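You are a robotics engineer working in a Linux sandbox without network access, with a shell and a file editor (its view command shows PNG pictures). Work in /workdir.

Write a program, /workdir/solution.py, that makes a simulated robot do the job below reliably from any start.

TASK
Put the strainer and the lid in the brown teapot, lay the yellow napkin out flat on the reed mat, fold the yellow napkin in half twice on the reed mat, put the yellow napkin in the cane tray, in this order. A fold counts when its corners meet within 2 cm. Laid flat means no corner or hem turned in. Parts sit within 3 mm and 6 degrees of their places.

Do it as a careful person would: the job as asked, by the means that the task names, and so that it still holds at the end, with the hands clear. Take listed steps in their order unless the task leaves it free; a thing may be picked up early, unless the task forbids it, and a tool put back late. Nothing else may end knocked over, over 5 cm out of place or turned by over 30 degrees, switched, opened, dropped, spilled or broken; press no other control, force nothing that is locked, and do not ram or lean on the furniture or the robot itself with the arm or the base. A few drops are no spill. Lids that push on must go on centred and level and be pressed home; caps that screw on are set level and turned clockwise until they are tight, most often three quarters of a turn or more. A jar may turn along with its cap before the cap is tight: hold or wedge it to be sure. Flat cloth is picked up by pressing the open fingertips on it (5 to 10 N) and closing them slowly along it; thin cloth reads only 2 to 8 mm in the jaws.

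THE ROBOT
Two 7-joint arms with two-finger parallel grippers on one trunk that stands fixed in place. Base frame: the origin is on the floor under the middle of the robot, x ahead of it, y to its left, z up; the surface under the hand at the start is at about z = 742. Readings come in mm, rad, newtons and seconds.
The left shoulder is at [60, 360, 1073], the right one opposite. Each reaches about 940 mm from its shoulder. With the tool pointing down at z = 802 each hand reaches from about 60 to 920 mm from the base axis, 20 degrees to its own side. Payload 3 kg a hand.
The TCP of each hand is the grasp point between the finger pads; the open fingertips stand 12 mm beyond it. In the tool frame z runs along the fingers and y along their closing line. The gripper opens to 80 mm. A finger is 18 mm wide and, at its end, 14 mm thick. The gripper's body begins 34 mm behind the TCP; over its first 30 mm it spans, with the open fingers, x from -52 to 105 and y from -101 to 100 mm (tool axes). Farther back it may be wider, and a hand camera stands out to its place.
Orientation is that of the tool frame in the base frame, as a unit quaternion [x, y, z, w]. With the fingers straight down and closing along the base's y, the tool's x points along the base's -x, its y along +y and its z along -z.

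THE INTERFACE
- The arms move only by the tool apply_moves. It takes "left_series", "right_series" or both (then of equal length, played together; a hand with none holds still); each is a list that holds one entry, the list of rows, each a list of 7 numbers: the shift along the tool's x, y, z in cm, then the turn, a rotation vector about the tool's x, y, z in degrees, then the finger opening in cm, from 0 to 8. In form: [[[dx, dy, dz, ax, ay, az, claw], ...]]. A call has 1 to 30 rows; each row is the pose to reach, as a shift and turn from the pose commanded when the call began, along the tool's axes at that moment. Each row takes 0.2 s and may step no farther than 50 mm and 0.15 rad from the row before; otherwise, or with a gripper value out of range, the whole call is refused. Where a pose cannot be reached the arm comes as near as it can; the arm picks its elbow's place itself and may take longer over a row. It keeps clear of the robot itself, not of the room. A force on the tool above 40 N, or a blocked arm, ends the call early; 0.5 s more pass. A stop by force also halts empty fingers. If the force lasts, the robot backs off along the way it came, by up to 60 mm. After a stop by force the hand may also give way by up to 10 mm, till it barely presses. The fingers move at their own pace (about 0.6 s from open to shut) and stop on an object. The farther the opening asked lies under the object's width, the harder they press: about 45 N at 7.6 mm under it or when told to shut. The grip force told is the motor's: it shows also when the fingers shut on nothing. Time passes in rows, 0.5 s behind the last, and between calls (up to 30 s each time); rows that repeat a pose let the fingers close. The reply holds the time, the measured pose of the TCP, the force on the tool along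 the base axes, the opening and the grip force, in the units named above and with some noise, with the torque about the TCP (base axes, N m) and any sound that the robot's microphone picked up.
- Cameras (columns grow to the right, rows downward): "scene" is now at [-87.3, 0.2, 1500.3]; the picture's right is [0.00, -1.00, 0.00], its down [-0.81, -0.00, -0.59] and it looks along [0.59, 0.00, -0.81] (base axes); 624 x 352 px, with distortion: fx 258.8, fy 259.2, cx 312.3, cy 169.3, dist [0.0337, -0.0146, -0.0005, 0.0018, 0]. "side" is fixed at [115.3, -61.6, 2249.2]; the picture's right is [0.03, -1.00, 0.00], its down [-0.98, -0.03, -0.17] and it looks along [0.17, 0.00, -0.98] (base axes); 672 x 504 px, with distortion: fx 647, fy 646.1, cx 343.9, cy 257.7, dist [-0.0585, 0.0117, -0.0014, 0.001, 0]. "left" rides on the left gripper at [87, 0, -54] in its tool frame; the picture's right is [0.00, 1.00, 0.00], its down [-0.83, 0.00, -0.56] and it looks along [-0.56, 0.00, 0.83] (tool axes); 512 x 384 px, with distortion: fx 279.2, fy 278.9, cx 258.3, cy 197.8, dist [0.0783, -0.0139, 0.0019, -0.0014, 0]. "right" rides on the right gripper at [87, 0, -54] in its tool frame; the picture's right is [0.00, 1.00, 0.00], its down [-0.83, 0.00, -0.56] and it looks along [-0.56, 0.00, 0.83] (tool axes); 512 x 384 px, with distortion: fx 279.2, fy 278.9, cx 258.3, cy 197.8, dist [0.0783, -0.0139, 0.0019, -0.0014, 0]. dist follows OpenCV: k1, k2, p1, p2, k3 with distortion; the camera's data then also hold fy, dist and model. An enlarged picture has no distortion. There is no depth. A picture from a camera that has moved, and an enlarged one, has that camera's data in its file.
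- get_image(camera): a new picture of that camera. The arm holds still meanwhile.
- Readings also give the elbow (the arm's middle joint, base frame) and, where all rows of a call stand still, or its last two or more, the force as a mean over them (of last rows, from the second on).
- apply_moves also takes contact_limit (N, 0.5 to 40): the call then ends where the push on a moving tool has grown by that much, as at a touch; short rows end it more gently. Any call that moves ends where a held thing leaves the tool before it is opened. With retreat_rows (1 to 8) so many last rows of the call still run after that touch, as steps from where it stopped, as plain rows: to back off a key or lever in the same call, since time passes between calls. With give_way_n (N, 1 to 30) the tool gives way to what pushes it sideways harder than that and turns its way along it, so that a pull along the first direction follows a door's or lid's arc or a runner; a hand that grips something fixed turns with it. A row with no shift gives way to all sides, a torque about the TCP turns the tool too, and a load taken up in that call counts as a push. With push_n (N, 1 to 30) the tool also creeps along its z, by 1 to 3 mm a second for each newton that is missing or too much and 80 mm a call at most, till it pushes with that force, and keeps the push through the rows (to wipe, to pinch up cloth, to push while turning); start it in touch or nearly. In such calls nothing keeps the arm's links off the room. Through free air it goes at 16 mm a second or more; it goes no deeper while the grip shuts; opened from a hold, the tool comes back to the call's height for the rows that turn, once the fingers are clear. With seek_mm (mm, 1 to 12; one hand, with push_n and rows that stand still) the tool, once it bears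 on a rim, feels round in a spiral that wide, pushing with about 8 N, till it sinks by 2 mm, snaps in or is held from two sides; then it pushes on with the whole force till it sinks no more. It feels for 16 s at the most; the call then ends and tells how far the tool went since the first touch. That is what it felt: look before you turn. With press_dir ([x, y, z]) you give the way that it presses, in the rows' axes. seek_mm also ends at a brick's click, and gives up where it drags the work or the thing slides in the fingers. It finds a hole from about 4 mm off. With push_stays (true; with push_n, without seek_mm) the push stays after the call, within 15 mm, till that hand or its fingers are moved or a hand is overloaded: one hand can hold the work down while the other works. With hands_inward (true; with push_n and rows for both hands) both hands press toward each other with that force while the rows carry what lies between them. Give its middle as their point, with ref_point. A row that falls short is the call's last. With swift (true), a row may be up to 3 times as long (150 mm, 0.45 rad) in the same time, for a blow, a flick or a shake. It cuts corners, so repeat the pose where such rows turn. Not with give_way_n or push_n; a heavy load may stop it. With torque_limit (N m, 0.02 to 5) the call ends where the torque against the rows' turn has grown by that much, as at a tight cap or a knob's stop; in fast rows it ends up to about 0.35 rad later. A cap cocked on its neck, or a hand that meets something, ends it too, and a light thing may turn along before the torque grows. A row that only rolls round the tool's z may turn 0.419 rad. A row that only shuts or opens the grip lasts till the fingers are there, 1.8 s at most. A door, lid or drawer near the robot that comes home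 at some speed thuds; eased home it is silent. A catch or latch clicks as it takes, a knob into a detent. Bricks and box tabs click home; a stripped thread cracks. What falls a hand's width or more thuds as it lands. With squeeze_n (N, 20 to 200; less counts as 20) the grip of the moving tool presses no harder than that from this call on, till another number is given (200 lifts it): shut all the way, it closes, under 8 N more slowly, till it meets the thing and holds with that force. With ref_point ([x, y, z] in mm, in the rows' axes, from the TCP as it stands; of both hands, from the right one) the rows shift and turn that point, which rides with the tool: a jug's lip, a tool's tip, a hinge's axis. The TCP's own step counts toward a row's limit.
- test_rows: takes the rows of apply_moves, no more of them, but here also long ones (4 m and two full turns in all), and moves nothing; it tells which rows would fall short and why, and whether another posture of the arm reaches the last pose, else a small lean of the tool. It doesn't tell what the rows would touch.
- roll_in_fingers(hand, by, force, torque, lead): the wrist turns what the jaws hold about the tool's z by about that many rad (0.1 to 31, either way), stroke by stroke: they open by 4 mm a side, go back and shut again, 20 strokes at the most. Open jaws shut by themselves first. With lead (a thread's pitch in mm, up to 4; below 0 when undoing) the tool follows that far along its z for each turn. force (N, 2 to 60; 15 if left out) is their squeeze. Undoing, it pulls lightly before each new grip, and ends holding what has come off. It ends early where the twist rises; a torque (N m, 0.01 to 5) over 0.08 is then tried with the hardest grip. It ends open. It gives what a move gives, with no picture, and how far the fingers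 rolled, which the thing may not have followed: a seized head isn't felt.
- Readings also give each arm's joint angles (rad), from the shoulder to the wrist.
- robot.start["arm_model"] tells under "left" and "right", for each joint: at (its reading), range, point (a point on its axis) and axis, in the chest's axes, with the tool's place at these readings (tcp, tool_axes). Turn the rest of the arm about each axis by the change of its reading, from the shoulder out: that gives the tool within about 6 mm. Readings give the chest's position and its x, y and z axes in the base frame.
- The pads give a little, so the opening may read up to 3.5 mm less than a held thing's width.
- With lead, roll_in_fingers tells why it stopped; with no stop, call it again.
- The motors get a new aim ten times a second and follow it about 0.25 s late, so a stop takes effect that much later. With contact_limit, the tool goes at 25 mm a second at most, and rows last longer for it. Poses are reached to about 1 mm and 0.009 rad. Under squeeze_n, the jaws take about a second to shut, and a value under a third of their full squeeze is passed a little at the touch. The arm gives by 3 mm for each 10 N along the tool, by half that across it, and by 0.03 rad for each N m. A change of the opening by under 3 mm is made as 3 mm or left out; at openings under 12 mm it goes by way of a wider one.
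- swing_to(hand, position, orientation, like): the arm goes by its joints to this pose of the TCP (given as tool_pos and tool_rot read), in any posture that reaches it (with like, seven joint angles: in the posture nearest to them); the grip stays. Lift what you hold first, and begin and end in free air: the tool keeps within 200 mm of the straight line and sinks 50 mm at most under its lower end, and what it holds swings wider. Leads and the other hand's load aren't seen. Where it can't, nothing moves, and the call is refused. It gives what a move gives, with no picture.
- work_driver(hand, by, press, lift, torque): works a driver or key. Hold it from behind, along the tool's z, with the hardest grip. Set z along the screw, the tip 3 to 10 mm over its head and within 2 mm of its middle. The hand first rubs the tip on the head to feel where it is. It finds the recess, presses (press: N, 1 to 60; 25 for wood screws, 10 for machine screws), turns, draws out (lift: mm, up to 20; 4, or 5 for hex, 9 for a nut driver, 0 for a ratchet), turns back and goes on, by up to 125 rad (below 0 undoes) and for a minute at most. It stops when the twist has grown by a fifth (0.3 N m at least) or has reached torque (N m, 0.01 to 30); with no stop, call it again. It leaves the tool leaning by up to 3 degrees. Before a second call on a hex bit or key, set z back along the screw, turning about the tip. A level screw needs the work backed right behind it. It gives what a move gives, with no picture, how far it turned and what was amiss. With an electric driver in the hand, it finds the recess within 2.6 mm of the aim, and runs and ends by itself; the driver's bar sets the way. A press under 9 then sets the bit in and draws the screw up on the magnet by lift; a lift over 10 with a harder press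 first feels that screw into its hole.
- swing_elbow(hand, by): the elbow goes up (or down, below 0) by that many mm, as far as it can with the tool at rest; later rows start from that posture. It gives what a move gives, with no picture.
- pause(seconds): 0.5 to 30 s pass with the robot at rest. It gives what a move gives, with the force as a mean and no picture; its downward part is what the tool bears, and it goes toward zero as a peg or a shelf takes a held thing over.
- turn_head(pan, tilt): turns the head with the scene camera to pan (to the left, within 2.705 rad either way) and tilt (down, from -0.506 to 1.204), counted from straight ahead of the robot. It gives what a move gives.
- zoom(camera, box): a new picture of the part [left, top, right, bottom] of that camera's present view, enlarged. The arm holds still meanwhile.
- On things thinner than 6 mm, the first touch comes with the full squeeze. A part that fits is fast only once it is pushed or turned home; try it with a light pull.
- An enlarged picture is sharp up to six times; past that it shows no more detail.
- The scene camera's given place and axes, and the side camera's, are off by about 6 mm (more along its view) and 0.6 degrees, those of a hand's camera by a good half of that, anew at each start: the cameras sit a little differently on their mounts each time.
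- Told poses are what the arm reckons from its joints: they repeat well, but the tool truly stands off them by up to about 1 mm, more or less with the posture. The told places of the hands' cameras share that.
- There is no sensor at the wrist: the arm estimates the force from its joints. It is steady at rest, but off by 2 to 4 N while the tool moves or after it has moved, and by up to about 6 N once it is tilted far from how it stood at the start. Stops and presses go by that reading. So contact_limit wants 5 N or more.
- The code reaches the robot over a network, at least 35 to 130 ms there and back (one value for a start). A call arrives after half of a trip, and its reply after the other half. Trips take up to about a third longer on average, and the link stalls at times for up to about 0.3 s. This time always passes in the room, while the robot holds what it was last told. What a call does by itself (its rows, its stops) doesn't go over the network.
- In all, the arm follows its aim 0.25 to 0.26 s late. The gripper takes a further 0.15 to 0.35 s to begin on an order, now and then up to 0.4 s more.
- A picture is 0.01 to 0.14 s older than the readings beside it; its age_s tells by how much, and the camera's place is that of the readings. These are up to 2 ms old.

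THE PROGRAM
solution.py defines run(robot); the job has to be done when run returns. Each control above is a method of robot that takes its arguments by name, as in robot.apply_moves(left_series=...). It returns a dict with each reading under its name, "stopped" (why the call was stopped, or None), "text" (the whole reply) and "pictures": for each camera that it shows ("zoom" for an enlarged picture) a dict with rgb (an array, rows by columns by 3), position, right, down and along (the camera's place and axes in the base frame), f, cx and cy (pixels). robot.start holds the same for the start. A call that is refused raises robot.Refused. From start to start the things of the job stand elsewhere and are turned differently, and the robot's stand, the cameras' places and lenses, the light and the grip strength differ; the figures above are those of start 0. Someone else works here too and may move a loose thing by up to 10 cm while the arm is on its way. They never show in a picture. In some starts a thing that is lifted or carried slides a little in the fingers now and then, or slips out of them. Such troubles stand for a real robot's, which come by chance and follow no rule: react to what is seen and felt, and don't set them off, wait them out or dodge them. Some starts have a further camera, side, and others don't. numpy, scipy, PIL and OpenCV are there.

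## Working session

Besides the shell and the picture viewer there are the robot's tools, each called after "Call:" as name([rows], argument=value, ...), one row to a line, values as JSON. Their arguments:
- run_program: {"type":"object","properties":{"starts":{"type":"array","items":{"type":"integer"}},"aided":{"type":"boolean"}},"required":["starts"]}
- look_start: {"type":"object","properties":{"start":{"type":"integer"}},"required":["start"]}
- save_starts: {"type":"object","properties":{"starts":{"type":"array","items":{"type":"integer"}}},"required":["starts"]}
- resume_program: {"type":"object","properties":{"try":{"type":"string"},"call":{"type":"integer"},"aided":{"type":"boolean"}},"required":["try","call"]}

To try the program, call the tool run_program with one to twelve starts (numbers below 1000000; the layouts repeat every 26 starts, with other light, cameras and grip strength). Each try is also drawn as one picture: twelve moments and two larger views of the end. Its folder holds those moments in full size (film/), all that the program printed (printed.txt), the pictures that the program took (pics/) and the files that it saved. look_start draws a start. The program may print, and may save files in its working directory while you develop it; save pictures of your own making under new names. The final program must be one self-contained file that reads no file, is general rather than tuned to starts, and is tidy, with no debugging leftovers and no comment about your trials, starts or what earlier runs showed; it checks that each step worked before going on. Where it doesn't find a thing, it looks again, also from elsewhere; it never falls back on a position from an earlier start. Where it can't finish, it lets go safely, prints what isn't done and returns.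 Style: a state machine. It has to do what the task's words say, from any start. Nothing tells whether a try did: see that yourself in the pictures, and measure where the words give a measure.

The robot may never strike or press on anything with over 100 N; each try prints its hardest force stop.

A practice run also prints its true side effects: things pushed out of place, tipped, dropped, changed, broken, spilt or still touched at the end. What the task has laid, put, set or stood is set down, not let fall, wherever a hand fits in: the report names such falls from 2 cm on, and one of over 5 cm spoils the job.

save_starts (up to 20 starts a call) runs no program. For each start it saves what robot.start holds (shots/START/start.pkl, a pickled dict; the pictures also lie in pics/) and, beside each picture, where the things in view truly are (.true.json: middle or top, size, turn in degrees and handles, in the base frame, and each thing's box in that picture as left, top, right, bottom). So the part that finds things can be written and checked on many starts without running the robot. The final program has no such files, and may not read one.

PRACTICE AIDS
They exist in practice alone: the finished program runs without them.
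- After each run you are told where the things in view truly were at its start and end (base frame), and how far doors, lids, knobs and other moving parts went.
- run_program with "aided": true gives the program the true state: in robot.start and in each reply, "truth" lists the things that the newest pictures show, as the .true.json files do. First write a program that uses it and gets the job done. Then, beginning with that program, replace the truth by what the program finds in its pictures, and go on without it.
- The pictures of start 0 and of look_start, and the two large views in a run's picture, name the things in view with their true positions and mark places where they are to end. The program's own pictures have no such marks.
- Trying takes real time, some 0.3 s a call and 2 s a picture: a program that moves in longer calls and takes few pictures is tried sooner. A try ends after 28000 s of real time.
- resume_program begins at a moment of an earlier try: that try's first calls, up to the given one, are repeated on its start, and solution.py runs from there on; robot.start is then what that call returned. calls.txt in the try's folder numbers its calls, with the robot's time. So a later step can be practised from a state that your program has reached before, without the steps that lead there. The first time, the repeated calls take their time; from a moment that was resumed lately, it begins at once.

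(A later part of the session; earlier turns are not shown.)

```bash
cd /workdir/dev; cat p_fold.py p_job.py
```

```text
# ---------------------------------------------------------------- folding and stowing the napkin

FIRM = 3.0                # mm that the fingertips are aimed under the mat's top, so that both bear
# The way of the held edge over the crease: how far along and how high, in lengths of the flap.
ARC = ((0.3, 0.45), (0.65, 0.8), (1.0, 1.0), (1.35, 0.78), (1.65, 0.5), (1.88, 0.2))
SDIP,SFIRM=1.5,5
TOW = 90.0                # the fingers tow the packet this high: its end still trails
SCOOP = 40.0              # mm of the packet's edge that are taken between the fingers
# A fold is made with the hands (the one farther from the robot first) this far in from the sides and tilted
# and dipped by this much; they scoop up this bite of the edge, go this far past the far end and let go at this height.
# Only upright fingers get under two loose layers, so the hand at the first crease makes room.
Style = namedtuple("Style", "insets tilts dip bite past height")
STYLES = (Style((14.0, 14.0), (0.0, 0.0), 0.5, 28.0, 5.0, 4.0),
          Style((14.0, 10.0), (0.0, MOST_TILT), 0.7, 38.0, 4.0, 6.0))
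# The stops of a fold: down to the edge, closing on it, over to the far end, letting go and stroking it flat.
Fold = namedtuple("Fold", "down closing over opening stroke")


def corners_of(middle, angle, length, width):
    """A rectangle whose long side has this heading: near right, far right, far left and near left."""
    forward = along((angle + 90) % 180 - 90)
    return middle + np.array([[-1, -1], [1, -1], [1, 1], [-1, 1]]) @ np.array([length * forward, width * across(forward)]) / 2


class FoldStates(ClothWork):
    """Each fold takes the near end by its two corners and lays it on the far end."""

    def plan_fold(self, quad, style, tilt=0.0):
        """The fold of this quad, whose corners are near right, far right, far left and near left."""
        insets, tilts = np.array([style.insets, np.maximum(style.tilts, tilt)])[:, ::1 if quad[3, 0] > quad[0, 0] else -1]
        near, far = (Pair((left + right + unit(left - right) * np.diff(insets)) / 2, heading(left - right),
                          dist(left, right) - insets.sum(), tilts, style.dip) for left, right in (quad[[3, 0]], quad[[2, 1]]))
        forward, bite, wide = unit(far.middle - near.middle), style.bite, style.bite + 8
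        edge = Pair(far.middle + style.past * forward, far.angle, near.span, tilts, 2.0)
        near, far = moved(near, bite * forward), moved(edge, -bite * forward)
        flap = dist(near.middle, far.middle) / 2
        closing = [self.pair_stop(moved(near, -claw / 2 * forward), -FIRM, claw, 3) for claw in (wide, *np.linspace(wide, 0, 12), 0)]
        over = [self.pair_stop(near, 5, step=3), self.pair_stop(moved(near, 8 * forward), 22, step=8)]
        over += [self.pair_stop(blend(near, far, way / 2), rise * flap, step=22) for way, rise in ARC]
        over += [self.pair_stop(far, style.height + 6, step=10), self.pair_stop(far, style.height, step=4)]
        opening, stroke = ([self.pair_stop(moved(edge, (claw / 2 - back) * forward), above, claw, step) for back, claw, above, step in stops]
                           for stops in ([(bite, claw, style.height, 5) for claw in (0, 8, 16, 24, 24)]
                                         + [(bite, 24, 50, 14), (66, 4, 50, 35), (66, 4, 12, 14), (66, 4, style.height - 7, 3)],
                                         [(66, claw, style.height - 7, 9) for claw in np.linspace(4, 76, 14)] + [(66, 76, 45, 12)]))
        return Fold(self.pair_approach(moved(near, -wide / 2 * forward), wide), closing, over, opening, stroke)

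    def awkwardness(self, stops):
        """How near the stops come to the limits of the arms or to the teapot."""
        cost = 0.0
        for stop in stops:
            for hand, (position, rotation, *_) in stop.items():
                spare = self.arms.spare(hand, position, rotation)
                cost += max(40 - spare, 0) + 0.4 * max(spare - 290, 0) + 500 * abs(rotation[2, 1])
                cost += 5 * max(165 - dist(position[:2], self.table.pot), 0)
        return cost / len(stops)

    def places_on_mat(self, half):
        """Middles at which a thing that reaches this far along x and y lies well within the mat."""
        room = np.minimum(MAT_HALF - 10 - np.asarray(half), 70)
        return [self.table.mat + room * (x, y) for x in (-1, 0, 1) for y in (-0.3, 0.4, 1)]

    def can_fold(self, plan):
        return self.possible(self.joined(plan.down + plan.over + plan.stroke[-2:]))

    def fold(self, quad):
        """One finger of each hand pins the edge while the other scoops it up; at the far end the edge is stroked flat."""
        self.count("folding the napkin", 12)
        arms, style = self.arms, STYLES[self.folds]
        plans = (self.plan_fold(quad, style, tilt) for tilt in (0, 3, 6))
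        plan = next(filter(self.can_fold, plans), None)
        if plan is None:
            return self.turn_strip if self.folds else self.draw_near
        if arms.move(self.joined(plan.down)) and arms.move(self.joined(plan.closing), lead=True):
            self.lift(self.joined(plan.over[:2]), rest=1)
            if all(arms.opening(hand) > 0.8 for hand in HANDS) and self.carry_over(plan.over[2:]):
                self.let_go(plan)
                self.napkin_at = (quad.sum(0) + 2 * quad[1:3].sum(0)) / 8
                self.crease_side = unit(quad[[0, 3]].sum(0) - quad[1:3].sum(0))
                self.folds += 1
                return self.check_fold
        self.put_down(HANDS)
        return self.check_fold if self.folds else self.spread

    def carry_over(self, stops):
        return self.arms.move(self.joined(stops), rest=1)

    def let_go(self, plan):
        self.arms.move(self.joined(plan.opening), lead=True)
        self.arms.move(self.joined(plan.stroke), lead=True)

    def fold_once(self):
        self.folds = 0
        return self.fold(self.quad)

    def draw_near(self):
        middle, angle = self.quad.mean(0), self.crosswise()
        if not self.slide(middle - 60 * along(angle - 90), angle, self.work_place(58) - middle, 90 - angle):
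            return self.lay_again
        return self.spread

    def strip_places(self, middle):
        """How the strip may lie for the second fold, as (heading, middle, fold), the handiest first."""
        options = []
        for goal in (33, 147):
            corners = corners_of(np.zeros(2), goal, NAPKIN, NAPKIN / 2)
            options += [(goal, place, self.plan_fold(place + corners, STYLES[1])) for place in self.places_on_mat(corners.max(0))]
        return sorted(options, key=lambda o: self.awkwardness(o[2].down[-1:] + o[2].stroke[-2:]) + 0.05 * dist(o[1], middle))

    def turn_strip(self):
        """Slides the strip round until it points away, as far as the arms need to work side by side at its ends."""
        self.count("turning the napkin", 10)
        middle, _, long = self.napkin.box()
        angle = heading(long) % 180
        for goal, place, plan in self.strip_places(middle):
            if self.can_fold(plan) and self.slide(middle, angle, place - middle, goal - angle):
                self.crease_side = turn(UP, goal - angle)[:2, :2] @ self.crease_side
                return self.check_fold
        raise Stuck("the arms cannot reach to turn the napkin")

    def fold_again(self):
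        return self.fold(self.napkin.lengthwise())

    def lies_folded(self, napkin):
        """True if the outline is the rectangle that the folds so far should leave."""
        _, short, long = napkin.box()
        size = np.linalg.norm([short, long], axis=1)
        return bool((np.abs(size - (NAPKIN / 2, NAPKIN / self.folds)) < 19).all()) and napkin.area > 0.85 * size.prod()

    def check_fold(self):
        self.napkin = self.see_napkin()
        if not self.lies_folded(self.napkin):
            return self.start_over
        if self.folds == 1:
            return self.fold_again if abs(self.crease_side[1]) > 0.7 else self.turn_strip
        self.done("fold the napkin in half twice")
        self.table.find_tray()
        return self.stow

    def start_over(self):
        self.count("folding the napkin afresh", 3)
        self.held, self.stalls, self.widest = [], 0, 0.0
        for what in ("spreading the napkin", "smoothing the napkin", "drawing the napkin taut"):
            del self.tries[what]
        return self.spread

    def stow(self):
        """Takes the packet by its last crease and tows it, its open end trailing, over the rim into the tray."""
        self.count("stowing the napkin", 6)
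        arms, table, hand = self.arms, self.table, "right"
        middle, *sides = self.napkin.box()
        side = max(sides, key=lambda s: abs(unit(s) @ self.crease_side))
        outward, direction = unit(side) * np.sign(side @ self.crease_side), along(table.tray_yaw - 90)
        edge = self.napkin.nearest(middle + outward * np.linalg.norm(side) / 2)
        end = table.tray - 50 * along(table.tray_yaw) + (NAPKIN / 4 - SCOOP + 8) * direction
        swing = wrap(heading(direction) - heading(outward))
        yaw = min((heading(outward) + 90, heading(outward) - 90),
                  key=lambda y: max(abs(arms.roll(hand, edge, y)), abs(arms.roll(hand, end, y + swing))))
        if not self.scoop(hand, edge, outward, yaw):
            return self.check_fold
        knots = np.array([arms.aim[hand][0][:2], edge + 10 * outward + 30 * direction, end - 280 * direction, end - 220 * direction])
        way = []
        for share in np.linspace(0, 1, 9)[1:]:
            spot = np.array([1, 3, 3, 1]) * share ** np.arange(4) * (1 - share) ** np.arange(3, -1, -1) @ knots
            point = at(spot, MAT_Z + FINGERTIP + 40 + (TOW - 60) * share)
            way.append(To(point, arms.leaned(hand, point, tool(yaw + swing * min(1.4 * share, 1))), step=20))
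        way += [To(at(end - back * direction, TRAY_Z + FINGERTIP + above), step=step) for back, above, step in (
            (165, TOW - 3, 20), (75, TOW - 3, 18), (42, 56, 15), (15, 28, 15), (0, 9, 8))]
        if not arms.move({hand: way}):
            self.put_down([hand])
            return self.check_fold
        end = end + 12 * direction
        arms.move({hand: [To(), To(at(end, arms.aim[hand][0][2]), claw=24.0, step=4), To(), To(at(end, TRAY_Z + 50), step=10),
                          To(at(end, SAFE_HEIGHT), step=25)]})
        self.napkin_at = end - 55 * direction
        return self.check_stowed

    def scoop(self, hand, edge, outward, yaw):
        """One finger pins the packet down while the other sweeps its folded edge up against it.

        The pinning finger creeps inward, since the least move outward would draw the top layer along.
        """
        arms, rotation, wide = self.arms, turn(at(across(outward), 0), SDIP) @ tool(yaw), SCOOP + 9
        way = [self.stop(hand, edge - (SCOOP - claw / 2 + 0.2 * (wide - claw)) * outward, rotation, above, claw, step)
               for claw, above, step in ((wide, 135, 45), (wide, 28, 45), (wide, 8, 12),
                                         *((claw, -SFIRM, 3) for claw in (wide, *np.linspace(wide, 0, 11), 0)), (0, 28, 10))]
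        arms.travel({hand: way[0], other(hand): self.eyes.parked(other(hand), edge)})
        if arms.move({hand: way[1:4]}) and arms.move({hand: way[4:-1]}, lead=True):
            self.lift({hand: way[-1:]}, rest=1)
            if arms.opening(hand) > 1:
                return True
        self.put_down([hand])
        return False

    def check_stowed(self):
        napkin = self.see_napkin()
        if not (self.lies_folded(napkin) and self.table.in_tray(napkin.edge, 3).all()):
            return self.start_over
        self.done("put the napkin in the tray")
        return None


# ---------------------------------------------------------------- the job

class Job(TeapotStates, SpreadStates, FoldStates):
    """Each state is a method that does one step and returns the next state, or None at the end."""

    STEPS = ("put the strainer in the teapot", "put the lid on the teapot", "lay the napkin out flat",
             "fold the napkin in half twice", "put the napkin in the tray")

    def __init__(self, robot):
        self.arms = Arms(robot)
        self.eyes = Eyes(self.arms)
        self.table = Table(self.arms, self.eyes)
        self.chance = np.random.default_rng(0)
        self.tries, self.steps_done = Counter(), 0
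        self.part, self.spot, self.foot, self.hand, self.clutter = STRAINER, None, None, None, {}
        self.napkin, self.napkin_at, self.plan = None, None, None
        self.held, self.stalls, self.widest, self.misses = [], 0, 0.0, 0
        self.quad, self.flaw, self.worst, self.cures = None, None, 0, np.zeros(8, int)
        self.folds, self.crease_side = 0, None

    def count(self, what, limit):
        self.tries[what] += 1
        if self.tries[what] > limit:
            raise Stuck(f"{what} did not work")

    def done(self, step):
        self.steps_done = self.STEPS.index(step) + 1

    def undo(self, step):
        self.steps_done = self.STEPS.index(step)

    def survey(self):
        self.table.find_mat()
        self.table.find_tray()
        return self.find_part

    def withdraw(self):
        """Sets down what a hand may still have and takes both hands away."""
        for hand in HANDS:
            if self.arms.claw[hand] == 0:
                if self.arms.opening(hand) > 0.8:
                    self.arms.move({hand: [To(at(self.arms.aim[hand][0], MAT_Z + 20), step=5)]}, contact_limit=5)
                self.arms.move({hand: [To(claw=80.0), To()]})
        self.arms.travel({hand: self.eyes.parked(hand, (0, 0)) for hand in HANDS})

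    def work(self):
        state = self.survey
        try:
            while state:
                state = state()
        except (Stuck, self.arms.robot.Refused) as trouble:
            print(f"Stopped: {trouble}.")
        self.withdraw()
        left = self.STEPS[self.steps_done:]
        print("Not done: " + "; ".join(left) + "." if left else "All steps are done.")


def run(robot):
    Job(robot).work()
```

```bash
cd /workdir/dev; cat p_outline.py p_eyes.py
```

```text
# ---------------------------------------------------------------- seeing the napkin

NAPKIN = 290.0
HEM_INSET = 28.0          # mm between a hem and the check line beside it
# Where the edge should be, the way out from there, and by how many mm it falls shorter than a flat edge may.
Flaw = namedtuple("Flaw", "point outward size")


def tint(rgb):
    """Red over green and green over blue, as logarithms: shading drops out of both."""
    light = np.log(rgb + 4)
    return light[..., :2] - light[..., 1:]


def disc(radius):
    return cv2.getStructuringElement(cv2.MORPH_ELLIPSE, (2 * int(radius) + 1,) * 2)


def line_through(points):
    """A point of the line that fits best, and its direction from the first point to the last."""
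    middle = points.mean(0)
    direction = np.linalg.svd(points - middle, full_matrices=False)[2][0]
    return middle, direction * np.sign(direction @ (points[-1] - points[0]))


def crossing(one, other):
    (p, d), (q, e) = one, other
    return p + d * ((q - p) @ across(e)) / (d @ across(e))


class Corner:
    """A tip of the outline with the two stretches of edge that leave it, one point a millimetre."""

    def __init__(self, tip, legs, directions, checked):
        self.tip, self.legs, self.directions, self.checked = tip, legs, directions, checked
        self.inward = unit(directions[0] + directions[1])


class Outline:
    """The napkin in a plan: its edge (one point a millimetre, anticlockwise), check lines and corners."""

    def __init__(self, plan, on_cane):
        self.plan = plan
        red, yellow = np.moveaxis(cv2.GaussianBlur(tint(plan.rgb), (0, 0), 0.7), -1, 0)
        pure = ((yellow > np.where(on_cane, 0.66, 0.56)) & (red > 0.03) & (red < 0.25) & plan.seen).astype(np.uint8)
        pure = cv2.morphologyEx(pure, cv2.MORPH_OPEN, disc(2 / plan.scale))
        cloth = np.where(on_cane, yellow > 0.58, (yellow + 2 * red > 0.55) & (yellow > 0.22))
        cloth &= plan.seen & (cv2.dilate(pure, disc(9 / plan.scale)) > 0)
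        cloth = cv2.morphologyEx(cloth.astype(np.uint8), cv2.MORPH_CLOSE, disc(2 / plan.scale))
        rims = cv2.findContours(cloth, cv2.RETR_EXTERNAL, cv2.CHAIN_APPROX_NONE)[0]
        rim = max(rims, key=cv2.contourArea, default=None)
        self.area = 0.0 if rim is None else cv2.contourArea(rim) * plan.scale ** 2
        self.found = self.area > 3000
        if not self.found:
            return
        self.mask = cv2.drawContours(np.zeros_like(cloth), [rim], -1, 1, -1)
        self.whole = bool(cv2.erode(plan.seen.astype(np.uint8), disc(3), borderValue=0)[self.mask > 0].all())
        self.middle = plan.points(np.argwhere(self.mask)[:, ::-1]).mean(0)
        self.lines = ((red - np.median(red[self.mask > 0])) * cv2.erode(self.mask, disc(2))).astype(np.float32)
        edge = gaussian_filter1d(plan.points(rim[:, 0]), 1.5, axis=0, mode="wrap")
        if cv2.contourArea(edge.astype(np.float32), True) < 0:
            edge = edge[::-1]
        edge = np.r_[edge, edge[:1]]
        walked = np.r_[0, np.cumsum(np.linalg.norm(np.diff(edge, axis=0), axis=1))]
        self.edge = np.stack([np.interp(np.arange(int(walked[-1])), walked, c) for c in edge.T], -1)
        self.corners = self.find_corners()

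    def sample(self, image, points):
        uv = self.plan.pixels(points).astype(np.float32).reshape(-1, np.shape(points)[-2], 2)
        return cv2.remap(image, uv[..., 0], uv[..., 1], cv2.INTER_LINEAR).reshape(np.shape(points)[:-1])

    def bends(self, reach):
        """The turn of the edge at each point, in degrees; positive where it juts out."""
        ahead, behind = np.roll(self.edge, -reach, 0) - self.edge, self.edge - np.roll(self.edge, reach, 0)
        return wrap(np.degrees(np.arctan2(ahead[:, 1], ahead[:, 0]) - np.arctan2(behind[:, 1], behind[:, 0])))

    def line_beside(self, start, direction, inward, length):
        """How plainly a check line runs beside this stretch of edge, as it does beside a hem."""
        steps, depths = np.arange(5.0, length, 2), np.arange(10, 46)
        best, inset = 0.0, 0
        for slant in np.linspace(-0.12, 0.12, 5):
            deep = depths[:, None] + slant * (steps - steps.mean())
            strips = [self.sample(self.lines, start + steps[:, None] * direction + (deep + shift)[..., None] * inward)
                      for shift in (-7, 0, 7)]
            crest = np.percentile(strips[1], 25, axis=1) - np.maximum(*(np.median(s, axis=1) for s in strips[::2]))
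            if crest.max() > best:
                best, inset = crest.max(), depths[crest.argmax()]
        return best * np.interp(abs(inset - HEM_INSET), (5, 12), (1, 0))

    def find_corners(self):
        count, sharp, gentle = len(self.edge), self.bends(16), np.abs(self.bends(18))
        corners = []
        for i in np.flatnonzero((sharp > 45) & (sharp >= maximum_filter1d(sharp, 31, mode="wrap"))):
            legs, lines = [], []
            for sign in (1, -1):
                index = (i + sign * np.arange(min(300, count // 2))) % count
                kink = gentle[index] * (np.arange(len(index)) > 26)
                first = int(np.argmax(kink > 24)) if (kink > 24).any() else len(index) - 1
                legs.append(self.edge[index[:first + int(np.argmax(kink[first:first + 22])) + 1]])
                lines.append(line_through(legs[-1][5:45]))
            directions = [line[1] for line in lines]
            square = abs(directions[0] @ directions[1]) < 0.35
            tip = crossing(*lines) if square else self.edge[i]
            checked = min(self.line_beside(tip, directions[k], directions[1 - k], min(len(legs[k]), 55)) for k in (0, 1))
            corners.append(Corner(tip, legs, directions, checked if square and dist(tip, self.edge[i]) < 10 else 0.0))
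        return corners

    def tips(self):
        """The places on the edge where it juts out."""
        bends = self.bends(30)
        return np.flatnonzero((bends > 22) & (bends >= maximum_filter1d(bends, 41, mode="wrap")))

    def hems(self):
        """For each point of the edge, whether it runs straight with a check line beside it."""
        count, straight = len(self.edge), np.abs(self.bends(24)) < 28
        plain = np.zeros(count, bool)
        for i in np.flatnonzero(straight)[::8]:
            index = np.arange(i - 22, i + 23) % count
            middle, direction = line_through(self.edge[index])
            plain[index] |= self.line_beside(middle - 25 * direction, direction, across(direction), 46) > 0.045
        return plain

    def box(self):
        """The middle of the smallest rectangle round it, and its short and long side as vectors."""
        points = cv2.boxPoints(cv2.minAreaRect(self.edge.astype(np.float32))).astype(float)
        return (points.mean(0), *sorted([points[1] - points[0], points[2] - points[1]], key=np.linalg.norm))

    def quad(self):
        """The four corners that the sides point to, anticlockwise, whatever became of the tips."""
        box = cv2.boxPoints(cv2.minAreaRect(self.edge.astype(np.float32))).astype(float)
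        box = box[np.argsort([heading(p - self.middle) for p in box])]
        for _ in range(3):
            sides = []
            for a, b in zip(box, np.roll(box, -1, 0)):
                direction = unit(b - a)
                share, off = (self.edge - a) @ direction / dist(a, b), (self.edge - a) @ across(direction)
                near = (np.abs(share - 0.5) < 0.33) & (np.abs(off) < 45)
                sides.append(line_through(self.edge[near][np.argsort(share[near])]) if near.sum() > 20 else (a, direction))
            box = np.array([crossing(sides[k - 1], sides[k]) for k in range(4)])
        return box

    def lengthwise(self):
        """Its corners as near right, far right, far left and near left, with a long side leading from the first."""
        quads = [np.roll(self.quad(), k, 0) for k in range(4)]
        quad = max(quads, key=lambda q: (dist(q[0], q[1]) > 0.75 * NAPKIN, q[1, 0] - q[0, 0]))
        tips = [min((c.tip for c in self.corners), key=lambda tip: dist(tip, p), default=p) for p in quad]
        return np.array([tip if dist(tip, p) < 16 else p for tip, p in zip(tips, quad)])

    def hem_course(self, a, b):
        """Where the hem from a to b should run, going by the check line beside it, and by how much the edge falls short."""
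        direction, steps, depths = unit(b - a), np.arange(-9.0, dist(a, b) + 9, 3), np.arange(-25.0, 60)
        probes = a + steps[:, None, None] * direction + depths[:, None] * across(direction)
        lines = median_filter(self.sample(self.lines, probes), (9, 1)) * (np.abs(depths - HEM_INSET) < 19)
        powers, weights = np.vander(steps / NAPKIN - 0.5, 4), lines.max(1).clip(0, 0.08) * 12
        fit = least_squares(lambda c: np.r_[weights * (powers @ c - depths[lines.argmax(1)]), c[:3] / 40],
                            [0, 0, 0, HEM_INSET], loss="cauchy", f_scale=2.0)
        margins = powers @ fit.x - depths[(self.sample(self.mask, probes) | (depths > 58)).argmax(1)]
        inset = np.clip(np.percentile(margins, 75), HEM_INSET - 3, HEM_INSET + 3)
        course = a + steps[:, None] * direction + (powers @ fit.x - inset)[:, None] * across(direction)
        return course, inset - margins * (np.median(weights) > 0.3)

    def flaws(self):
        """What is amiss at each corner (near right, far right, far left, near left) and along the hem after it."""
        quad = self.quad()
        quad = np.roll(quad, -int(np.argmin(quad.sum(1))), 0)
        courses, shortfalls = zip(*(self.hem_course(a, b) for a, b in zip(quad, np.roll(quad, -1, 0))))
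        quad = np.array([crossing(line_through(courses[k - 1][-8:]), line_through(courses[k][:8])) for k in range(4)])
        missing = [max(-cv2.pointPolygonTest(self.edge.astype(np.float32), p.tolist(), True), 0) for p in quad]
        flaws = []
        for k, (corner, course) in enumerate(zip(quad, courses)):
            ends = k, (k + 1) % 4
            clear = np.all([(course - quad[i]) @ unit(quad[j] - quad[i]) > 15 + 1.5 * missing[i] for i, j in (ends, ends[::-1])], 0)
            shortfall = gaussian_filter1d(shortfalls[k], 1.0) * clear
            blunt = self.bends(11)[np.linalg.norm(self.edge - corner, axis=1) < missing[k] + 14].max(initial=0) < 60
            flaws.append(Flaw(corner, unit(corner - self.middle), missing[k] - (8 if blunt else 10)))
            flaws.append(Flaw(course[shortfall.argmax()], -across(unit(course[-1] - course[0])), shortfall.max() - 10))
        return flaws

    def inward(self, tip):
        return unit(self.edge[np.linalg.norm(self.edge - tip, axis=1) < 40].mean(0) - tip)

    def nearest(self, point):
        return self.edge[np.argmin(np.linalg.norm(self.edge - point, axis=1))]


# ---------------------------------------------------------------- the table and what stands on it

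TABLE_Z, MAT_Z, TRAY_Z, TRAY_RIM_Z = 740.0, 742.0, 745.0, 760.0
MAT_HALF = 220.0
TRAY_SIZE = np.array([360.0, 220.0])
MAT = rectangle(np.full(2, 2 * MAT_HALF), blueness)
TRAY = rectangle(TRAY_SIZE, blueness)

# A round thing shows an edge this high over its foot, and is brown or not at the probe's radius.
Round = namedtuple("Round", "edge height probe brown")
MOUTH = Round(circle(26.2, brightness), 77.0, 30.0, True)
SEATED_LID = Round(circle(30.3, darkness), 9.0, 21.0, True)
KNOB = Round(circle(6.0, not_brown), 33.0, 14.0, True)
# A part is gripped this high over its foot, from this opening to this width; seated, its foot is at this z.
Part = namedtuple("Part", "name look height grip claw width seat")
STRAINER = Part("strainer", Round(circle(23.0, brightness), 55.0, 26.0, False), 57.0, 53.0, 80.0, 57.8, 780.0)
LID = Part("lid", Round(circle(30.3, not_brown), 9.0, 21.0, True), 33.0, 30.5, 50.0, 17.0, 830.0)


def find_round(view, thing, near, half, floor, apart_from=None, least=0.45):
    """The foot of the round thing within half of near, or None; floor gives the height under a place."""
    plan = Plan(view, near, half + 36, floor(near) + thing.height, max(half / 220, 0.7))
    score = match(plan, thing.edge)
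    if apart_from is not None:
        score[np.linalg.norm(plan.grid - apart_from, axis=-1) < 70] = 0
    for _ in range(4):
        spot, matched = best_place(plan, score)
        score[np.linalg.norm(plan.grid - spot, axis=-1) < 15] = 0
        middle, fitted = fit_circle(view, thing.edge, at(spot, floor(spot) + thing.height), 0.1)
        ring = np.c_[middle[:2] + thing.probe * thing.edge.normals, np.full(len(thing.edge.normals), middle[2])]
        uv = np.clip(view.pixels(ring), 0, view.size - 1).astype(int)
        brown = np.percentile(not_brown(view.rgb[uv[:, 1], uv[:, 0]]), 30) < -0.2
        if (matched + fitted) / 2 > least and brown == thing.brown:
            return middle - thing.height * UP
    return None


class Eyes:
    """Takes the hand cameras over the table and corrects their pictures."""

    SIGHT_LINE = unit([-0.46, 0.0, 0.89])  # in the tool frame, through a part of the picture clear of the fingers

    def __init__(self, arms):
        self.arms = arms
        self.errors = {camera: np.zeros(6) for camera in (*HANDS, "scene")}
        self.gains = {camera: np.ones(3) for camera in self.errors}  # they make the mat look grey
        self.lens, self.mount = {}, {}
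        for hand in HANDS:
            position, rotation = arms.pose(hand)
            self.lens[hand] = lens = View(arms.robot.start["pictures"][hand])
            self.mount[hand] = (lens.position - position) @ rotation, lens.axes @ rotation

    def view(self, camera):
        picture = self.arms.call("get_image", camera=camera)["pictures"][camera]
        return View(picture, self.gains[camera]).remounted(self.errors[camera])

    def close_up(self, hand, middle, half):
        """An enlarged view of the square about the middle."""
        position, rotation = self.arms.pose(hand)
        lens = copy.copy(self.lens[hand])
        lens.position, lens.axes = position + rotation @ self.mount[hand][0], self.mount[hand][1] @ rotation.T
        uv = np.clip(lens.pixels(middle + half * np.array([[1, 1, 0], [1, -1, 0], [-1, 1, 0], [-1, -1, 0]])), 0, lens.size)
        if np.ptp(uv, axis=0).min() < 40:
            return self.view(hand)
        reply = self.arms.call("zoom", camera=hand, box=[int(v) for v in (*uv.min(0), *uv.max(0))])
        return View(reply["pictures"]["zoom"], self.gains[hand]).remounted(self.errors[hand])

    def station(self, hand, target, yaw, distance):
        """The pose from which the camera looks at the target as steeply as the arm allows."""
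        hinge = at(-across(along(self.arms.bearing(hand, target))), 0)
        stops = []
        for lean in sorted(range(-24, 49, 3), key=abs):
            rotation = turn(hinge, lean) @ tool(yaw, -27)
            stops.append(To(target - rotation @ (self.mount[hand][0] + distance * self.SIGHT_LINE), rotation, 80.0))
        return min(stops, key=lambda stop: max(abs(self.arms.spare(hand, *stop[:2]) - 125), 110))

    def parked(self, hand, clear_of):
        """A pose on the hand's own side, well away from that place."""
        return To(np.array([600.0, SIDE[hand] * max(440, SIDE[hand] * clear_of[1] + 430), 960.0]), tool(-30 * SIDE[hand]), 80.0)

    def go_over(self, target, hand=None, yaw=0.0, distance=430.0):
        """Brings a camera over the target and tells whose it is."""
        hand = hand or HANDS[int(target[1] < -30)]
        stop = self.station(hand, target, yaw, distance)
        self.arms.travel({hand: stop, other(hand): self.parked(other(hand), stop.position)})
        return hand


class Stuck(Exception):
    """The job cannot go on."""


class Table:
    """Where the mat, the tray and the teapot are."""

    def __init__(self, arms, eyes):
        self.arms, self.eyes = arms, eyes
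        self.mat = self.tray = self.pot = None
        self.tray_yaw = 0.0

    def find_mat(self):
        """Finds the mat, and by its edges and its colour sets the hand cameras right."""
        yaws = range(-12, 13, 3)
        for pan, tilt in ((None, None), (0.0, 0.85), (-0.4, 0.75), (0.4, 0.75)):
            if pan is not None:
                self.arms.travel({h: self.eyes.parked(h, [0, 250 * SIDE[h]]) for h in HANDS})
                self.arms.call("turn_head", pan=pan, tilt=tilt)
            middle, _, share = find_rectangle(self.eyes.view("scene"), MAT, at([650, 0], MAT_Z), np.array([550, 750]), yaws)
            if share < 0.55:
                continue
            views = [(h, self.eyes.view(self.eyes.go_over(middle, h, yaw)))
                     for h, yaw in (("right", 0), ("right", 90), ("left", -90), ("left", 0))]
            middle, yaw, _ = find_rectangle(views[0][1], MAT, middle, 320, yaws)
            self.mat, errors, share = calibrate(views, MAT, middle, yaw)
            if share > 0.8:
                self.eyes.errors.update(errors)
                for hand, view in views:
                    plan = Plan(view, self.mat, 200, MAT_Z, 4.0)
                    red, yellow = np.median(tint(plan.rgb[plan.seen]), 0)
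                    self.eyes.gains[hand] = np.exp([-red, 0.0, yellow])
                return
        raise Stuck("the reed mat was not found")

    def find_tray(self):
        """Finds the cane tray beside the mat, and the teapot by its mouth or by what is in it."""
        for shift, yaw in (((0, -350), 90), ((-30, -350), 0), ((-70, -480), 0)):
            near = at(self.mat + shift, TRAY_RIM_Z)
            view = self.eyes.view(self.eyes.go_over(near, "right", yaw))
            middle, self.tray_yaw, share = find_rectangle(view, TRAY, near, 330, range(-30, 31, 3))
            self.tray = middle[:2]
            pot = self.pot_in(view, self.tray, 300)
            self.pot = self.pot if pot is None else pot
            if share > 0.4 and self.pot is not None:
                return
        raise Stuck("the cane tray with the teapot was not found")

    def pot_in(self, view, near, half):
        for thing, z in ((STRAINER.look, STRAINER.seat), (MOUTH, TRAY_Z)):
            foot = find_round(view, thing, near, half, lambda _: z)
            if foot is not None:
                return foot[:2]
        return None

    def in_tray(self, points, margin=0.0):
        local = (np.asarray(points)[..., :2] - self.tray) @ turn(UP, self.tray_yaw)[:2, :2]
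        return (np.abs(local) < TRAY_SIZE / 2 + margin).all(-1)

    def on_mat(self, points, margin=0.0):
        return (np.abs(np.asarray(points)[..., :2] - self.mat) < MAT_HALF + margin).all(-1)

    def floor(self, spot):
        return MAT_Z if self.on_mat(spot, 8) else TRAY_Z if self.in_tray(spot) else TABLE_Z

    def has_room(self, position, rotation):
        """True if the gripper's body keeps clear of the table and the teapot."""
        lowest = position[2] + min(rotation[2] @ (x, y, -34) for x, wide in ((-52, 101), (52, 101), (100, 30)) for y in (-wide, wide))
        x, y, _ = (at(self.pot, position[2] + 34) - position) @ rotation
        return lowest > MAT_Z and np.hypot(max(-52 - x, x - 105, 0), max(abs(y) - 101, 0)) >= np.interp(lowest, (830, 850, 875), (98, 45, 0))

    def places(self, first):
        """Where to look for a thing: where it was last, then all over the table."""
        shifts = ((70, 340), (0, 0), (0, -350), (250, 300), (-100, 430), (250, -100))
        return ([] if first is None else [first[:2]]) + [self.mat + shift for shift in shifts]

    def napkin_in(self, view, near, half, scale=1.0):
        plan = Plan(view, near, half, self.floor(near) + 1, scale)
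        return Outline(plan, self.in_tray(plan.grid, 12))
```

```bash
cd /workdir/dev; cat p_cloth.py
```

```text
# ---------------------------------------------------------------- laying the napkin out

CLOTH = 1.5               # mm that one layer stands over the surface
MOST_TILT = 24.0          # beyond it the gripper's body would meet the table
PINCH = 44.0              # opening from which the fingers gather one layer
# Where and how a hand stands on the cloth; out points to the corner that it gathers, if any.
Grip = namedtuple("Grip", "spot yaw tilt claw out", defaults=(PINCH, np.zeros(2)))
# An end of a stretch of edge to hang the napkin by: a "corner", a "tip" or a point of a "hem".
End = namedtuple("End", "point kind")
# The two hands in a line through the middle, this far apart, with the fingers tilted toward each other
# (alike, or left and right); dip lowers the nearer finger of each.
Pair = namedtuple("Pair", "middle angle span tilt dip", defaults=(0.0,))


def moved(pair, by):
    return pair._replace(middle=pair.middle + by)


def blend(first, second, share):
    return Pair(*(a + share * (b - a) for a, b in zip(first, second)))


class ClothWork:
    """What the hands do with cloth."""

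    def see_napkin(self):
        for place in self.table.places(self.napkin_at):
            for _ in range(3):
                hand = self.eyes.go_over(at(place, MAT_Z))
                napkin = self.table.napkin_in(self.eyes.close_up(hand, at(place, MAT_Z), 250), place, 280)
                if not napkin.found:
                    break
                place = self.napkin_at = napkin.middle
                if napkin.whole:
                    return napkin
        raise Stuck("the napkin was not found")

    def work_place(self, room=42):
        """The part of the mat that both hands reach best, no farther than room from its middle."""
        return np.clip([560.0, 0.0], self.table.mat - (room, 0), self.table.mat + room)

    def tilt_to_reach(self, hand, spot, yaw, wanted=0):
        tilts = sorted(range(-40, 21, 2), key=lambda tilt: abs(tilt - wanted))
        return max(tilts, key=lambda tilt: min(self.arms.spare(hand, at(spot, 755), tool(yaw, tilt)), 0))

    def touch(self, grip, above=0.0):
        """The TCP with the fingertips that far above one layer of cloth."""
        return at(grip.spot, self.table.floor(grip.spot) + CLOTH + fingertip_drop(tool(grip.yaw, grip.tilt), 0) + above)

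    def approach(self, grips):
        """The ways from free air down to just above the cloth."""
        gap = grips["left"].spot - grips["right"].spot if len(grips) == 2 else np.zeros(2)
        apart = at(unit(gap), 0) * np.clip(340 - np.linalg.norm(gap), 0, 200) / 2
        ways = {}
        for hand, grip in grips.items():
            rotation, high = tool(grip.yaw, grip.tilt), self.touch(grip, 135) + SIDE[hand] * apart
            ways[hand] = [To(high, self.arms.leaned(hand, high, rotation), grip.claw),
                          To(self.touch(grip, 28), rotation), To(self.touch(grip, 4), step=12)]
        return ways

    def possible(self, ways):
        """True if the ways have room and the arms can go them."""
        return all(self.table.has_room(p, r) for poses in self.arms.trace(ways).values() for p, r, _ in poses) \
            and self.arms.clear(ways)

    def press(self, grips):
        """Presses the fingertips lightly on the cloth and tells at what heights they bear."""
        self.arms.move({h: [To(self.touch(grip, -2), step=3)] for h, grip in grips.items()})
        return {h: self.arms.pose(h)[0][2] for h in grips}

    def lift(self, ways, **options):
        """Slack cloth can feel as if it had left the fingers, so a stopped first lift is taken up again."""
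        return self.arms.move(ways, **options) or self.arms.move(ways, **options)

    def pinch(self, grips):
        """Gathers the top layer at the grips and lifts it a little. True if every hand has cloth."""
        arms = self.arms
        if not arms.move(self.approach(grips)):
            return False
        z = {h: bearing - 1.1 - 1.5 * min(self.misses, 2) for h, bearing in self.press(grips).items()}
        arms.move({h: [To(at(g.spot, z[h]), claw=0.0), To(at(g.spot - g.out * g.claw / 2, z[h]), step=12)] for h, g in grips.items()})
        arms.move({h: [To()] for h in grips})
        self.lift({h: [To(at(arms.aim[h][0], z[h] + 40), step=14)] for h in grips})
        self.misses = 0 if all(arms.opening(h) > 0.8 for h in grips) else self.misses + 1
        return not self.misses

    def put_down(self, hands):
        """Lowers whatever cloth the hands have and lets it go."""
        arms = self.arms
        hands = [h for h in hands if arms.claw[h] == 0]
        if hands:
            spots = {h: arms.aim[h][0][:2] for h in hands}
            arms.move({h: [To(at(p, self.table.floor(p) + 26 + 14 * self.table.in_tray(p, 30)), step=35)] for h, p in spots.items()})
            arms.move({h: [To(claw=PINCH), To()] for h in hands})
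            self.napkin_at = np.mean(list(spots.values()), 0)

    def stop(self, hand, spot, rotation, above, claw, step):
        """A stop with the fingertips that far above what the cloth lies on."""
        z = self.table.floor(spot) + above
        rotation = self.arms.leaned(hand, at(spot, z + FINGERTIP), rotation, 8)
        return To(at(spot - FINGERTIP * rotation[:2, 2], z + fingertip_drop(rotation, claw)), rotation, float(claw), step)

    def pair_stop(self, pair, above, claw=0.0, step=35.0):
        stops = {}
        for hand, least in zip(HANDS, np.broadcast_to(pair.tilt, 2)):
            spot, yaw = pair.middle + SIDE[hand] * along(pair.angle) * pair.span / 2, pair.angle + 90 + 90 * SIDE[hand]
            tilt = max(np.arange(least, MOST_TILT + 1, 2), key=lambda t: min(self.arms.spare(hand, at(spot, 755), tool(yaw, t)), -8))
            stops[hand] = self.stop(hand, spot, turn(at(along(pair.angle), 0), -pair.dip) @ tool(yaw, tilt), above, claw, step)
        return stops

    def pair_approach(self, pair, claw):
        """The stops from free air down to just above the cloth."""
        return [self.pair_stop(pair._replace(span=340), 125, claw, 45), self.pair_stop(pair, 80, claw, 45),
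                self.pair_stop(pair, 32, claw), self.pair_stop(pair, 6, claw, 14)]

    @staticmethod
    def joined(stops):
        return {hand: [stop[hand] for stop in stops] for hand in HANDS}

    def slide_ways(self, middle, angle, by, turn_by, step):
        """The ways to slide the napkin under both hands, pressed on it about that middle; None if there are none."""
        for span, tilt in ((215, 0), (175, 8), (135, 14)):
            pair = Pair(middle + along(angle) * (215 - span) / 2 * (turn_by == 0), angle, span, tilt)
            end = pair._replace(middle=pair.middle + by, angle=angle + turn_by)
            pairs = [blend(pair, end, share) for share in np.linspace(0, 1, 3 + int(abs(turn_by) / 15))]
            stops = self.pair_approach(pair, 14.0) + [self.pair_stop(pair, -0.4, 14.0, 3)]
            stops += [self.pair_stop(p, -0.4, 14.0, step) for p in pairs[1:]] + [self.pair_stop(pairs[-1], 30, 14.0, 15)]
            if self.possible(self.joined(stops)):
                return self.joined(stops)
        return None

    def slide(self, middle, angle, by, turn_by=0.0, step=14.0):
        ways = self.slide_ways(middle, angle, by, turn_by, step)
        if ways is None or not self.arms.move(ways):
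            return False
        self.napkin_at = self.napkin_at + by
        return True


class SpreadStates(ClothWork):
    """The napkin is hung by one point or by a stretch of its edge and drawn out onto the mat."""

    def spread(self):
        self.undo("lay the napkin out flat")
        self.napkin = self.see_napkin()
        return self.smooth if self.napkin.area > 0.84 * NAPKIN ** 2 else self.choose_hanging

    def choose_hanging(self):
        self.count("spreading the napkin", 30)
        napkin = self.napkin
        self.cures[:] = 0
        self.stalls = 0 if napkin.area > self.widest + 2500 else self.stalls + 1
        self.widest = max(self.widest, napkin.area)
        if self.held and self.stalls < 4 or napkin.area > 0.45 * NAPKIN ** 2 and self.stalls == 0:
            for _, first, second in sorted(self.stretches(napkin), key=lambda found: -found[0])[:7]:
                for grips, ways, ends in self.lay_plans(napkin, first, second):
                    if self.possible({h: way + ways[h] for h, way in self.approach(grips).items()}):
                        self.plan = grips, ways, ends
                        return self.lay
        self.stalls, self.widest = 0, 0.0
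        return self.drag

    def drag(self):
        """Hangs the napkin by one corner and draws it out lengthwise, so that further corners show."""
        arms, napkin, table = self.arms, self.napkin, self.table
        corners = [c for c in napkin.corners if c.checked > 0.04 and not self.was_held(c.tip)]
        tips = sorted(napkin.edge[napkin.tips()], key=lambda p: -dist(p, napkin.middle) + self.chance.normal(0, 12))
        spots = [(c.tip, c.inward) for c in sorted(corners, key=lambda c: -c.checked)] + [(p, napkin.inward(p)) for p in tips]
        for tip, inward in spots:
            spot = tip + (28 + 12 * min(self.misses, 3)) * inward
            hand = HANDS[int(arms.spare("left", at(spot, 755), tool(0)) < -30)]
            start = np.array([min(self.work_place()[0], 600), max(table.mat[1] - 150, -230 if hand == "left" else -500)])
            path = [at(start + (0, y), z) for y, z in ((0, 1140), (110, 1070), (260, 900), (370, 790), (430, 761))]
            yaw, last = min(((heading(inward) + 90 + k, k) for k in (0, 180)), key=lambda y: max(
                abs(arms.roll(hand, spot, y[0])), abs(arms.roll(hand, path[0], y[1])), abs(arms.roll(hand, path[-1], y[1]))))
            grip = Grip(spot, yaw, self.tilt_to_reach(hand, spot, yaw))
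            if not table.has_room(self.touch(grip), tool(yaw, grip.tilt)):
                continue
            aside = self.eyes.parked(other(hand), max((spot, path[0], path[-1]), key=lambda p: -SIDE[hand] * p[1]))
            arms.travel({hand: self.approach({hand: grip})[hand][0], other(hand): aside})
            way = [To(p, arms.leaned(hand, p, tool(y))) for p, y in zip([at(spot, 980)] + path, [yaw] + 5 * [last])]
            laid = self.pinch({hand: grip}) and arms.move({hand: way[:2]}, rest=2) and arms.move({hand: way[2:]})
            self.put_down([hand])
            if laid:
                self.napkin_at, self.held = start + (0, 240), [start + (0, 440)]
            return self.spread
        raise Stuck("the napkin lies where no hand can take it")

    def was_held(self, point):
        return any(dist(point, held) < 60 for held in self.held)

    def stretches(self, napkin):
        """Stretches of edge to hang the napkin by, with the cloth to their left, as (merit, end, end)."""
        edge, count, hems = napkin.edge, len(napkin.edge), napkin.hems()
        corners = [c for c in napkin.corners if c.checked > 0.045]
        ends = [End(c.tip, "corner") for c in corners]
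        ends += [End(p, "tip") for p in edge[napkin.tips()] if all(dist(p, c.tip) > 30 for c in corners)]
        pairs = [(a, b) for a in ends for b in ends if 185 < dist(a.point, b.point) < 335]
        for corner in corners:
            for leg, order in zip(corner.legs, (1, -1)):
                if len(leg) > 140:
                    pairs.append((End(corner.tip, "corner"), End(leg[np.clip(len(leg) - 30, 130, 235)], "hem"))[::order])
        for a, b in pairs:
            length, off = dist(a.point, b.point), (edge - a.point) @ across(unit(b.point - a.point))
            i, j = (np.linalg.norm(edge - end.point, axis=1).argmin() for end in (a, b))
            between = (i + np.arange((j - i) % count)) % count
            if off[between].min() < -28 or off.max() < 70 or len(between) > 1.5 * length:
                continue
            held = sum(self.was_held(end.point) for end in (a, b))
            merit = 170 * hems[between].mean() + sum({"corner": 55, "hem": 35, "tip": 0}[end.kind] for end in (a, b))
            merit += -0.45 * abs(length - 285) + off.min().clip(-60) + 0.1 * off.max() + (0, 10, -200)[held]
            yield merit + self.chance.normal(0, 1 + 18 * self.stalls), a, b

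    def lay_plans(self, napkin, first, second):
        """The ways to take this stretch with both hands and lay it, the handiest first."""
        direction = unit(second.point - first.point)
        inward, spots = across(direction), []
        for end, toward in ((first, direction), (second, -direction)):
            spots.append((end.point + {"corner": 21 * (toward + inward), "hem": 16 * inward,
                                       "tip": 24 * napkin.inward(end.point)}[end.kind], end.kind, -unit(toward + inward)))
        options = []
        for left, right in (spots, spots[::-1]):
            angle = 90 + wrap(heading(left[0] - right[0]) - 90)
            far = np.sign(inward @ along(angle - 90))
            for wanted in (0, 14) if dist(left[0], right[0]) > 200 else (14, 20):
                grips = {}
                for hand, (spot, kind, out) in zip(HANDS, (left, right)):
                    yaw = angle - 90 - SIDE[hand] * (90 + 45 * far * (kind != "hem"))
                    grips[hand] = Grip(spot, yaw, self.tilt_to_reach(hand, spot, yaw, wanted), PINCH, out * (kind == "corner"))
                if abs(angle - 90) < 112:
                    options.append((abs(angle - 90) + wanted, grips, far, wanted))
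        for _, grips, far, wanted in sorted(options, key=lambda option: option[0]):
            yield (grips, *self.lay_ways(grips, far, wanted))

    def lay_ways(self, grips, far, tilt):
        """From the grips up to the hang and down onto the mat; far tells on which side the cloth trails."""
        left, right = (grips[h].spot - grips[h].out * PINCH / 2 for h in HANDS)
        angle, span, place = 90 + wrap(heading(left - right) - 90), dist(left, right), self.work_place()
        depth = 35.0 if any(g.out.any() for g in grips.values()) else 18.0
        hang, x_end = MAT_Z + NAPKIN - depth, place[0] - far * (NAPKIN / 2 - depth)
        x_start = np.clip(place[0] + 220 * far, 310, 810)
        turns = np.linspace([*(left + right) / 2, MAT_Z + 160, angle], [x_start, place[1], MAT_Z + 345, 90], 5)
        stops = [(v[:3], v[3], 49.0) for v in turns] + [(np.array([x, place[1], z]), 90, step) for x, z, step in (
            (x_start, hang + 22, 20), (x_start - 90 * far, hang - 40, 38), (x_end + 110 * far, MAT_Z + 90, 38),
            (x_end + 40 * far, MAT_Z + 30, 38))]
        ways, ends = {}, {}
        for hand, grip in grips.items():
            yaw, spot = grip.yaw - angle + 90, np.array([x_end, place[1] + SIDE[hand] * span / 2])
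            ends[hand] = end = Grip(spot, yaw, self.tilt_to_reach(hand, spot, yaw, tilt), PINCH, turn(UP, 90 - angle)[:2, :2] @ grip.out)
            points = [(middle + SIDE[hand] * at(along(a), 0) * span / 2, a, step) for middle, a, step in stops]
            ways[hand] = [To(p, self.arms.leaned(hand, p, tool(a - 90 + yaw, tilt)), step=step) for p, a, step in points]
            ways[hand].append(To(self.touch(end, 3), tool(yaw, end.tilt), step=15))
        return ways, ends

    def lay(self):
        arms, (grips, ways, ends) = self.arms, self.plan
        self.held = [grip.spot for grip in grips.values()]
        if not (self.pinch(grips) and arms.move(ways)):
            self.put_down(HANDS)
            return self.spread
        z = self.press(ends)
        arms.move({h: [To(at(g.spot, z[h] - (0.8 if g.out.any() else -3)), claw=PINCH + 8),
                       To(at(g.spot + g.out * (PINCH / 2 + 4), z[h] - (0.8 if g.out.any() else -3)), step=9)] for h, g in ends.items()})
        self.napkin_at, self.held = self.work_place(), [g.spot + 30 * g.out for g in ends.values()]
        return self.spread

    def smooth(self):
        """Works on the worst corner or hem until the napkin lies flat, square and well within the mat."""
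        self.count("smoothing the napkin", 50)
        flaws, leeway = self.napkin.flaws(), self.tries["smoothing the napkin"] / 6
        excess = np.array([flaw.size for flaw in flaws]) - 1.5 * self.cures - leeway
        self.quad, self.worst = np.array([flaw.point for flaw in flaws[::2]]), int(excess.argmax())
        self.flaw = flaws[self.worst]
        astray = not self.table.on_mat(self.quad, 2 * leeway - 2).all() or dist(self.quad.mean(0), self.work_place()) > 70
        slack = self.slackest()[0] - 1.5 * self.tries["drawing the napkin taut"]
        if self.tries["smoothing the napkin"] % 13 == 0 and max(excess.max(), slack) > 3:
            return self.lay_again
        if slack > 18 and not astray:
            return self.tauten if self.tries["drawing the napkin taut"] < 2 else self.lay_again
        if excess.max() > 0:
            cures = (self.iron, self.comb) if self.flaw.size < 5 + 4 * (self.worst % 2) else (self.comb, self.iron)
            cure = (*cures, *cures, self.lay_again)[self.cures[self.worst]]
            return self.centre if astray and cure == self.iron else cure
        if astray:
            return self.centre
        if slack > 0:
            return self.tauten
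        self.done("lay the napkin out flat")
        return self.fold_once

    def slackest(self):
        """By how many mm the side or diagonal that is most amiss is too short, and the corners at its ends."""
        quad = self.quad
        sides = [(NAPKIN - 6 - dist(quad[k], quad[k - 1]), [k, k - 1]) for k in range(4)]
        diagonals = [((dist(*quad[1 - k::2]) - dist(*quad[k::2])) / 2 - 3, [k + 2, k]) for k in range(2)]
        return max(sides + diagonals)

    def tauten(self):
        """Draws those two corners apart, a little too far, since the cloth springs back."""
        self.count("drawing the napkin taut", 20)
        slack, ends = self.slackest()
        spots = [corner + 40 * unit(self.quad.mean(0) - corner) for corner in self.quad[ends]]
        for left, right in sorted((spots, spots[::-1]), key=lambda hands: hands[1][1] - hands[0][1]):
            pair = Pair((left + right) / 2, 90 + wrap(heading(left - right) - 90), dist(left, right), 0)
            wide = pair._replace(span=pair.span + slack + 13)
            ways = self.joined(self.pair_approach(pair, 14.0) + [self.pair_stop(p, -1, 14.0, 3) for p in (pair, wide)]
                               + [self.pair_stop(wide, 30, 14.0, 10)])
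            if self.possible(ways):
                self.arms.move(ways)
                break
        return self.spread

    def lay_again(self):
        """Has the napkin hung by the corners that lie well."""
        self.held, self.stalls, self.widest = [self.flaw.point] * 2, 0, 0.0
        del self.tries["drawing the napkin taut"]
        return self.choose_hanging

    def crosswise(self):
        """The heading of the line from the napkin's right side to its left."""
        return heading(self.quad[2:].sum(0) - self.quad[:2].sum(0))

    def centre(self):
        """Draws the napkin by its leading end to where it is worked on."""
        middle, angle = self.quad.mean(0), self.crosswise()
        by, forward = self.work_place() - middle, along(angle - 90)
        lead = 85 * forward * (unit(by) @ forward)
        drawn = abs(90 - angle) > 10 and self.slide(middle + lead, angle, by + turn(UP, 90 - angle)[:2, :2] @ lead - lead, 90 - angle) \
            or self.slide(middle + lead, angle, by) or self.slide(middle, 90.0, by)
        return self.spread if drawn else self.lay_again

    def comb(self):
        """Slides the flawed end past the mat's edge, to be drawn back over it, which opens what is tucked under."""
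        flaw, middle, angle = self.flaw, self.quad.mean(0), self.crosswise()
        sign = np.sign(flaw.outward[0])
        edge = self.table.mat[0] + sign * (MAT_HALF + 36 + 2 * np.clip(flaw.size, 0, 34))
        by = np.array([edge - flaw.point[0], self.work_place()[1] - middle[1]])
        if abs(flaw.outward[0]) < 0.4 or not self.slide(middle + 25 * sign * along(angle - 90), angle, by, step=25):
            return self.turn_round
        self.quad = self.quad + by
        self.cures[self.worst] += 1
        self.arms.travel({h: To(self.arms.raised(h, SAFE_HEIGHT)) for h in HANDS})
        return self.centre

    def turn_round(self):
        """Turns the napkin a quarter, so that the flaw comes to the near end."""
        middle, quarter = self.quad.mean(0), int(np.sign(self.flaw.outward[1]))
        by = 90 * quarter + 90 - self.crosswise()
        if self.flaw.outward[0] > -0.4 and any(
                self.slide(middle, angle - by / 2, self.work_place() - middle, by) for angle in (90, 105, 75)):
            self.cures = np.roll(self.cures, 2 * quarter)
        else:
            self.cures[self.worst] += 1
        return self.spread

    def iron(self):
        """One hand holds the napkin down while the other strokes the flaw outward."""
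        arms, (point, direction, _) = self.arms, self.flaw
        start = point - direction * min(2 * dist(point, self.napkin.nearest(point)) + 55, 130)
        end, angle = point + 18 * direction, heading(direction)
        inward = unit(self.napkin.middle - start - 60 * direction)
        for hand, distance in product(HANDS[::1 if direction[1] > 0 else -1], (175, 200) if self.worst % 2 else (185, 230, 270)):
            anchor = start + distance * inward
            grips = {hand: Grip(start, angle + 180, min(self.tilt_to_reach(hand, p, angle + 180) for p in (start, end)), 0.0),
                     other(hand): Grip(anchor, angle, self.tilt_to_reach(other(hand), anchor, angle))}
            ways = self.approach(grips)
            finish = {hand: [To(self.touch(grips[hand]._replace(spot=end)))], other(hand): []}
            if self.possible({h: ways[h] + finish[h] for h in HANDS}):
                if arms.move(ways):
                    z = self.press(grips)[hand] + (1.1 if self.cures[self.worst] < 2 else 0.3)
                    arms.move({other(hand): [To(self.touch(grips[other(hand)], -4.5))],
                               hand: [To(at(start, z + 1)), To(at(start, z)), To(at(end, z), step=14), To(at(end, z + 25), claw=14.0)]})
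                break
        self.cures[self.worst] += 1
        return self.spread
```

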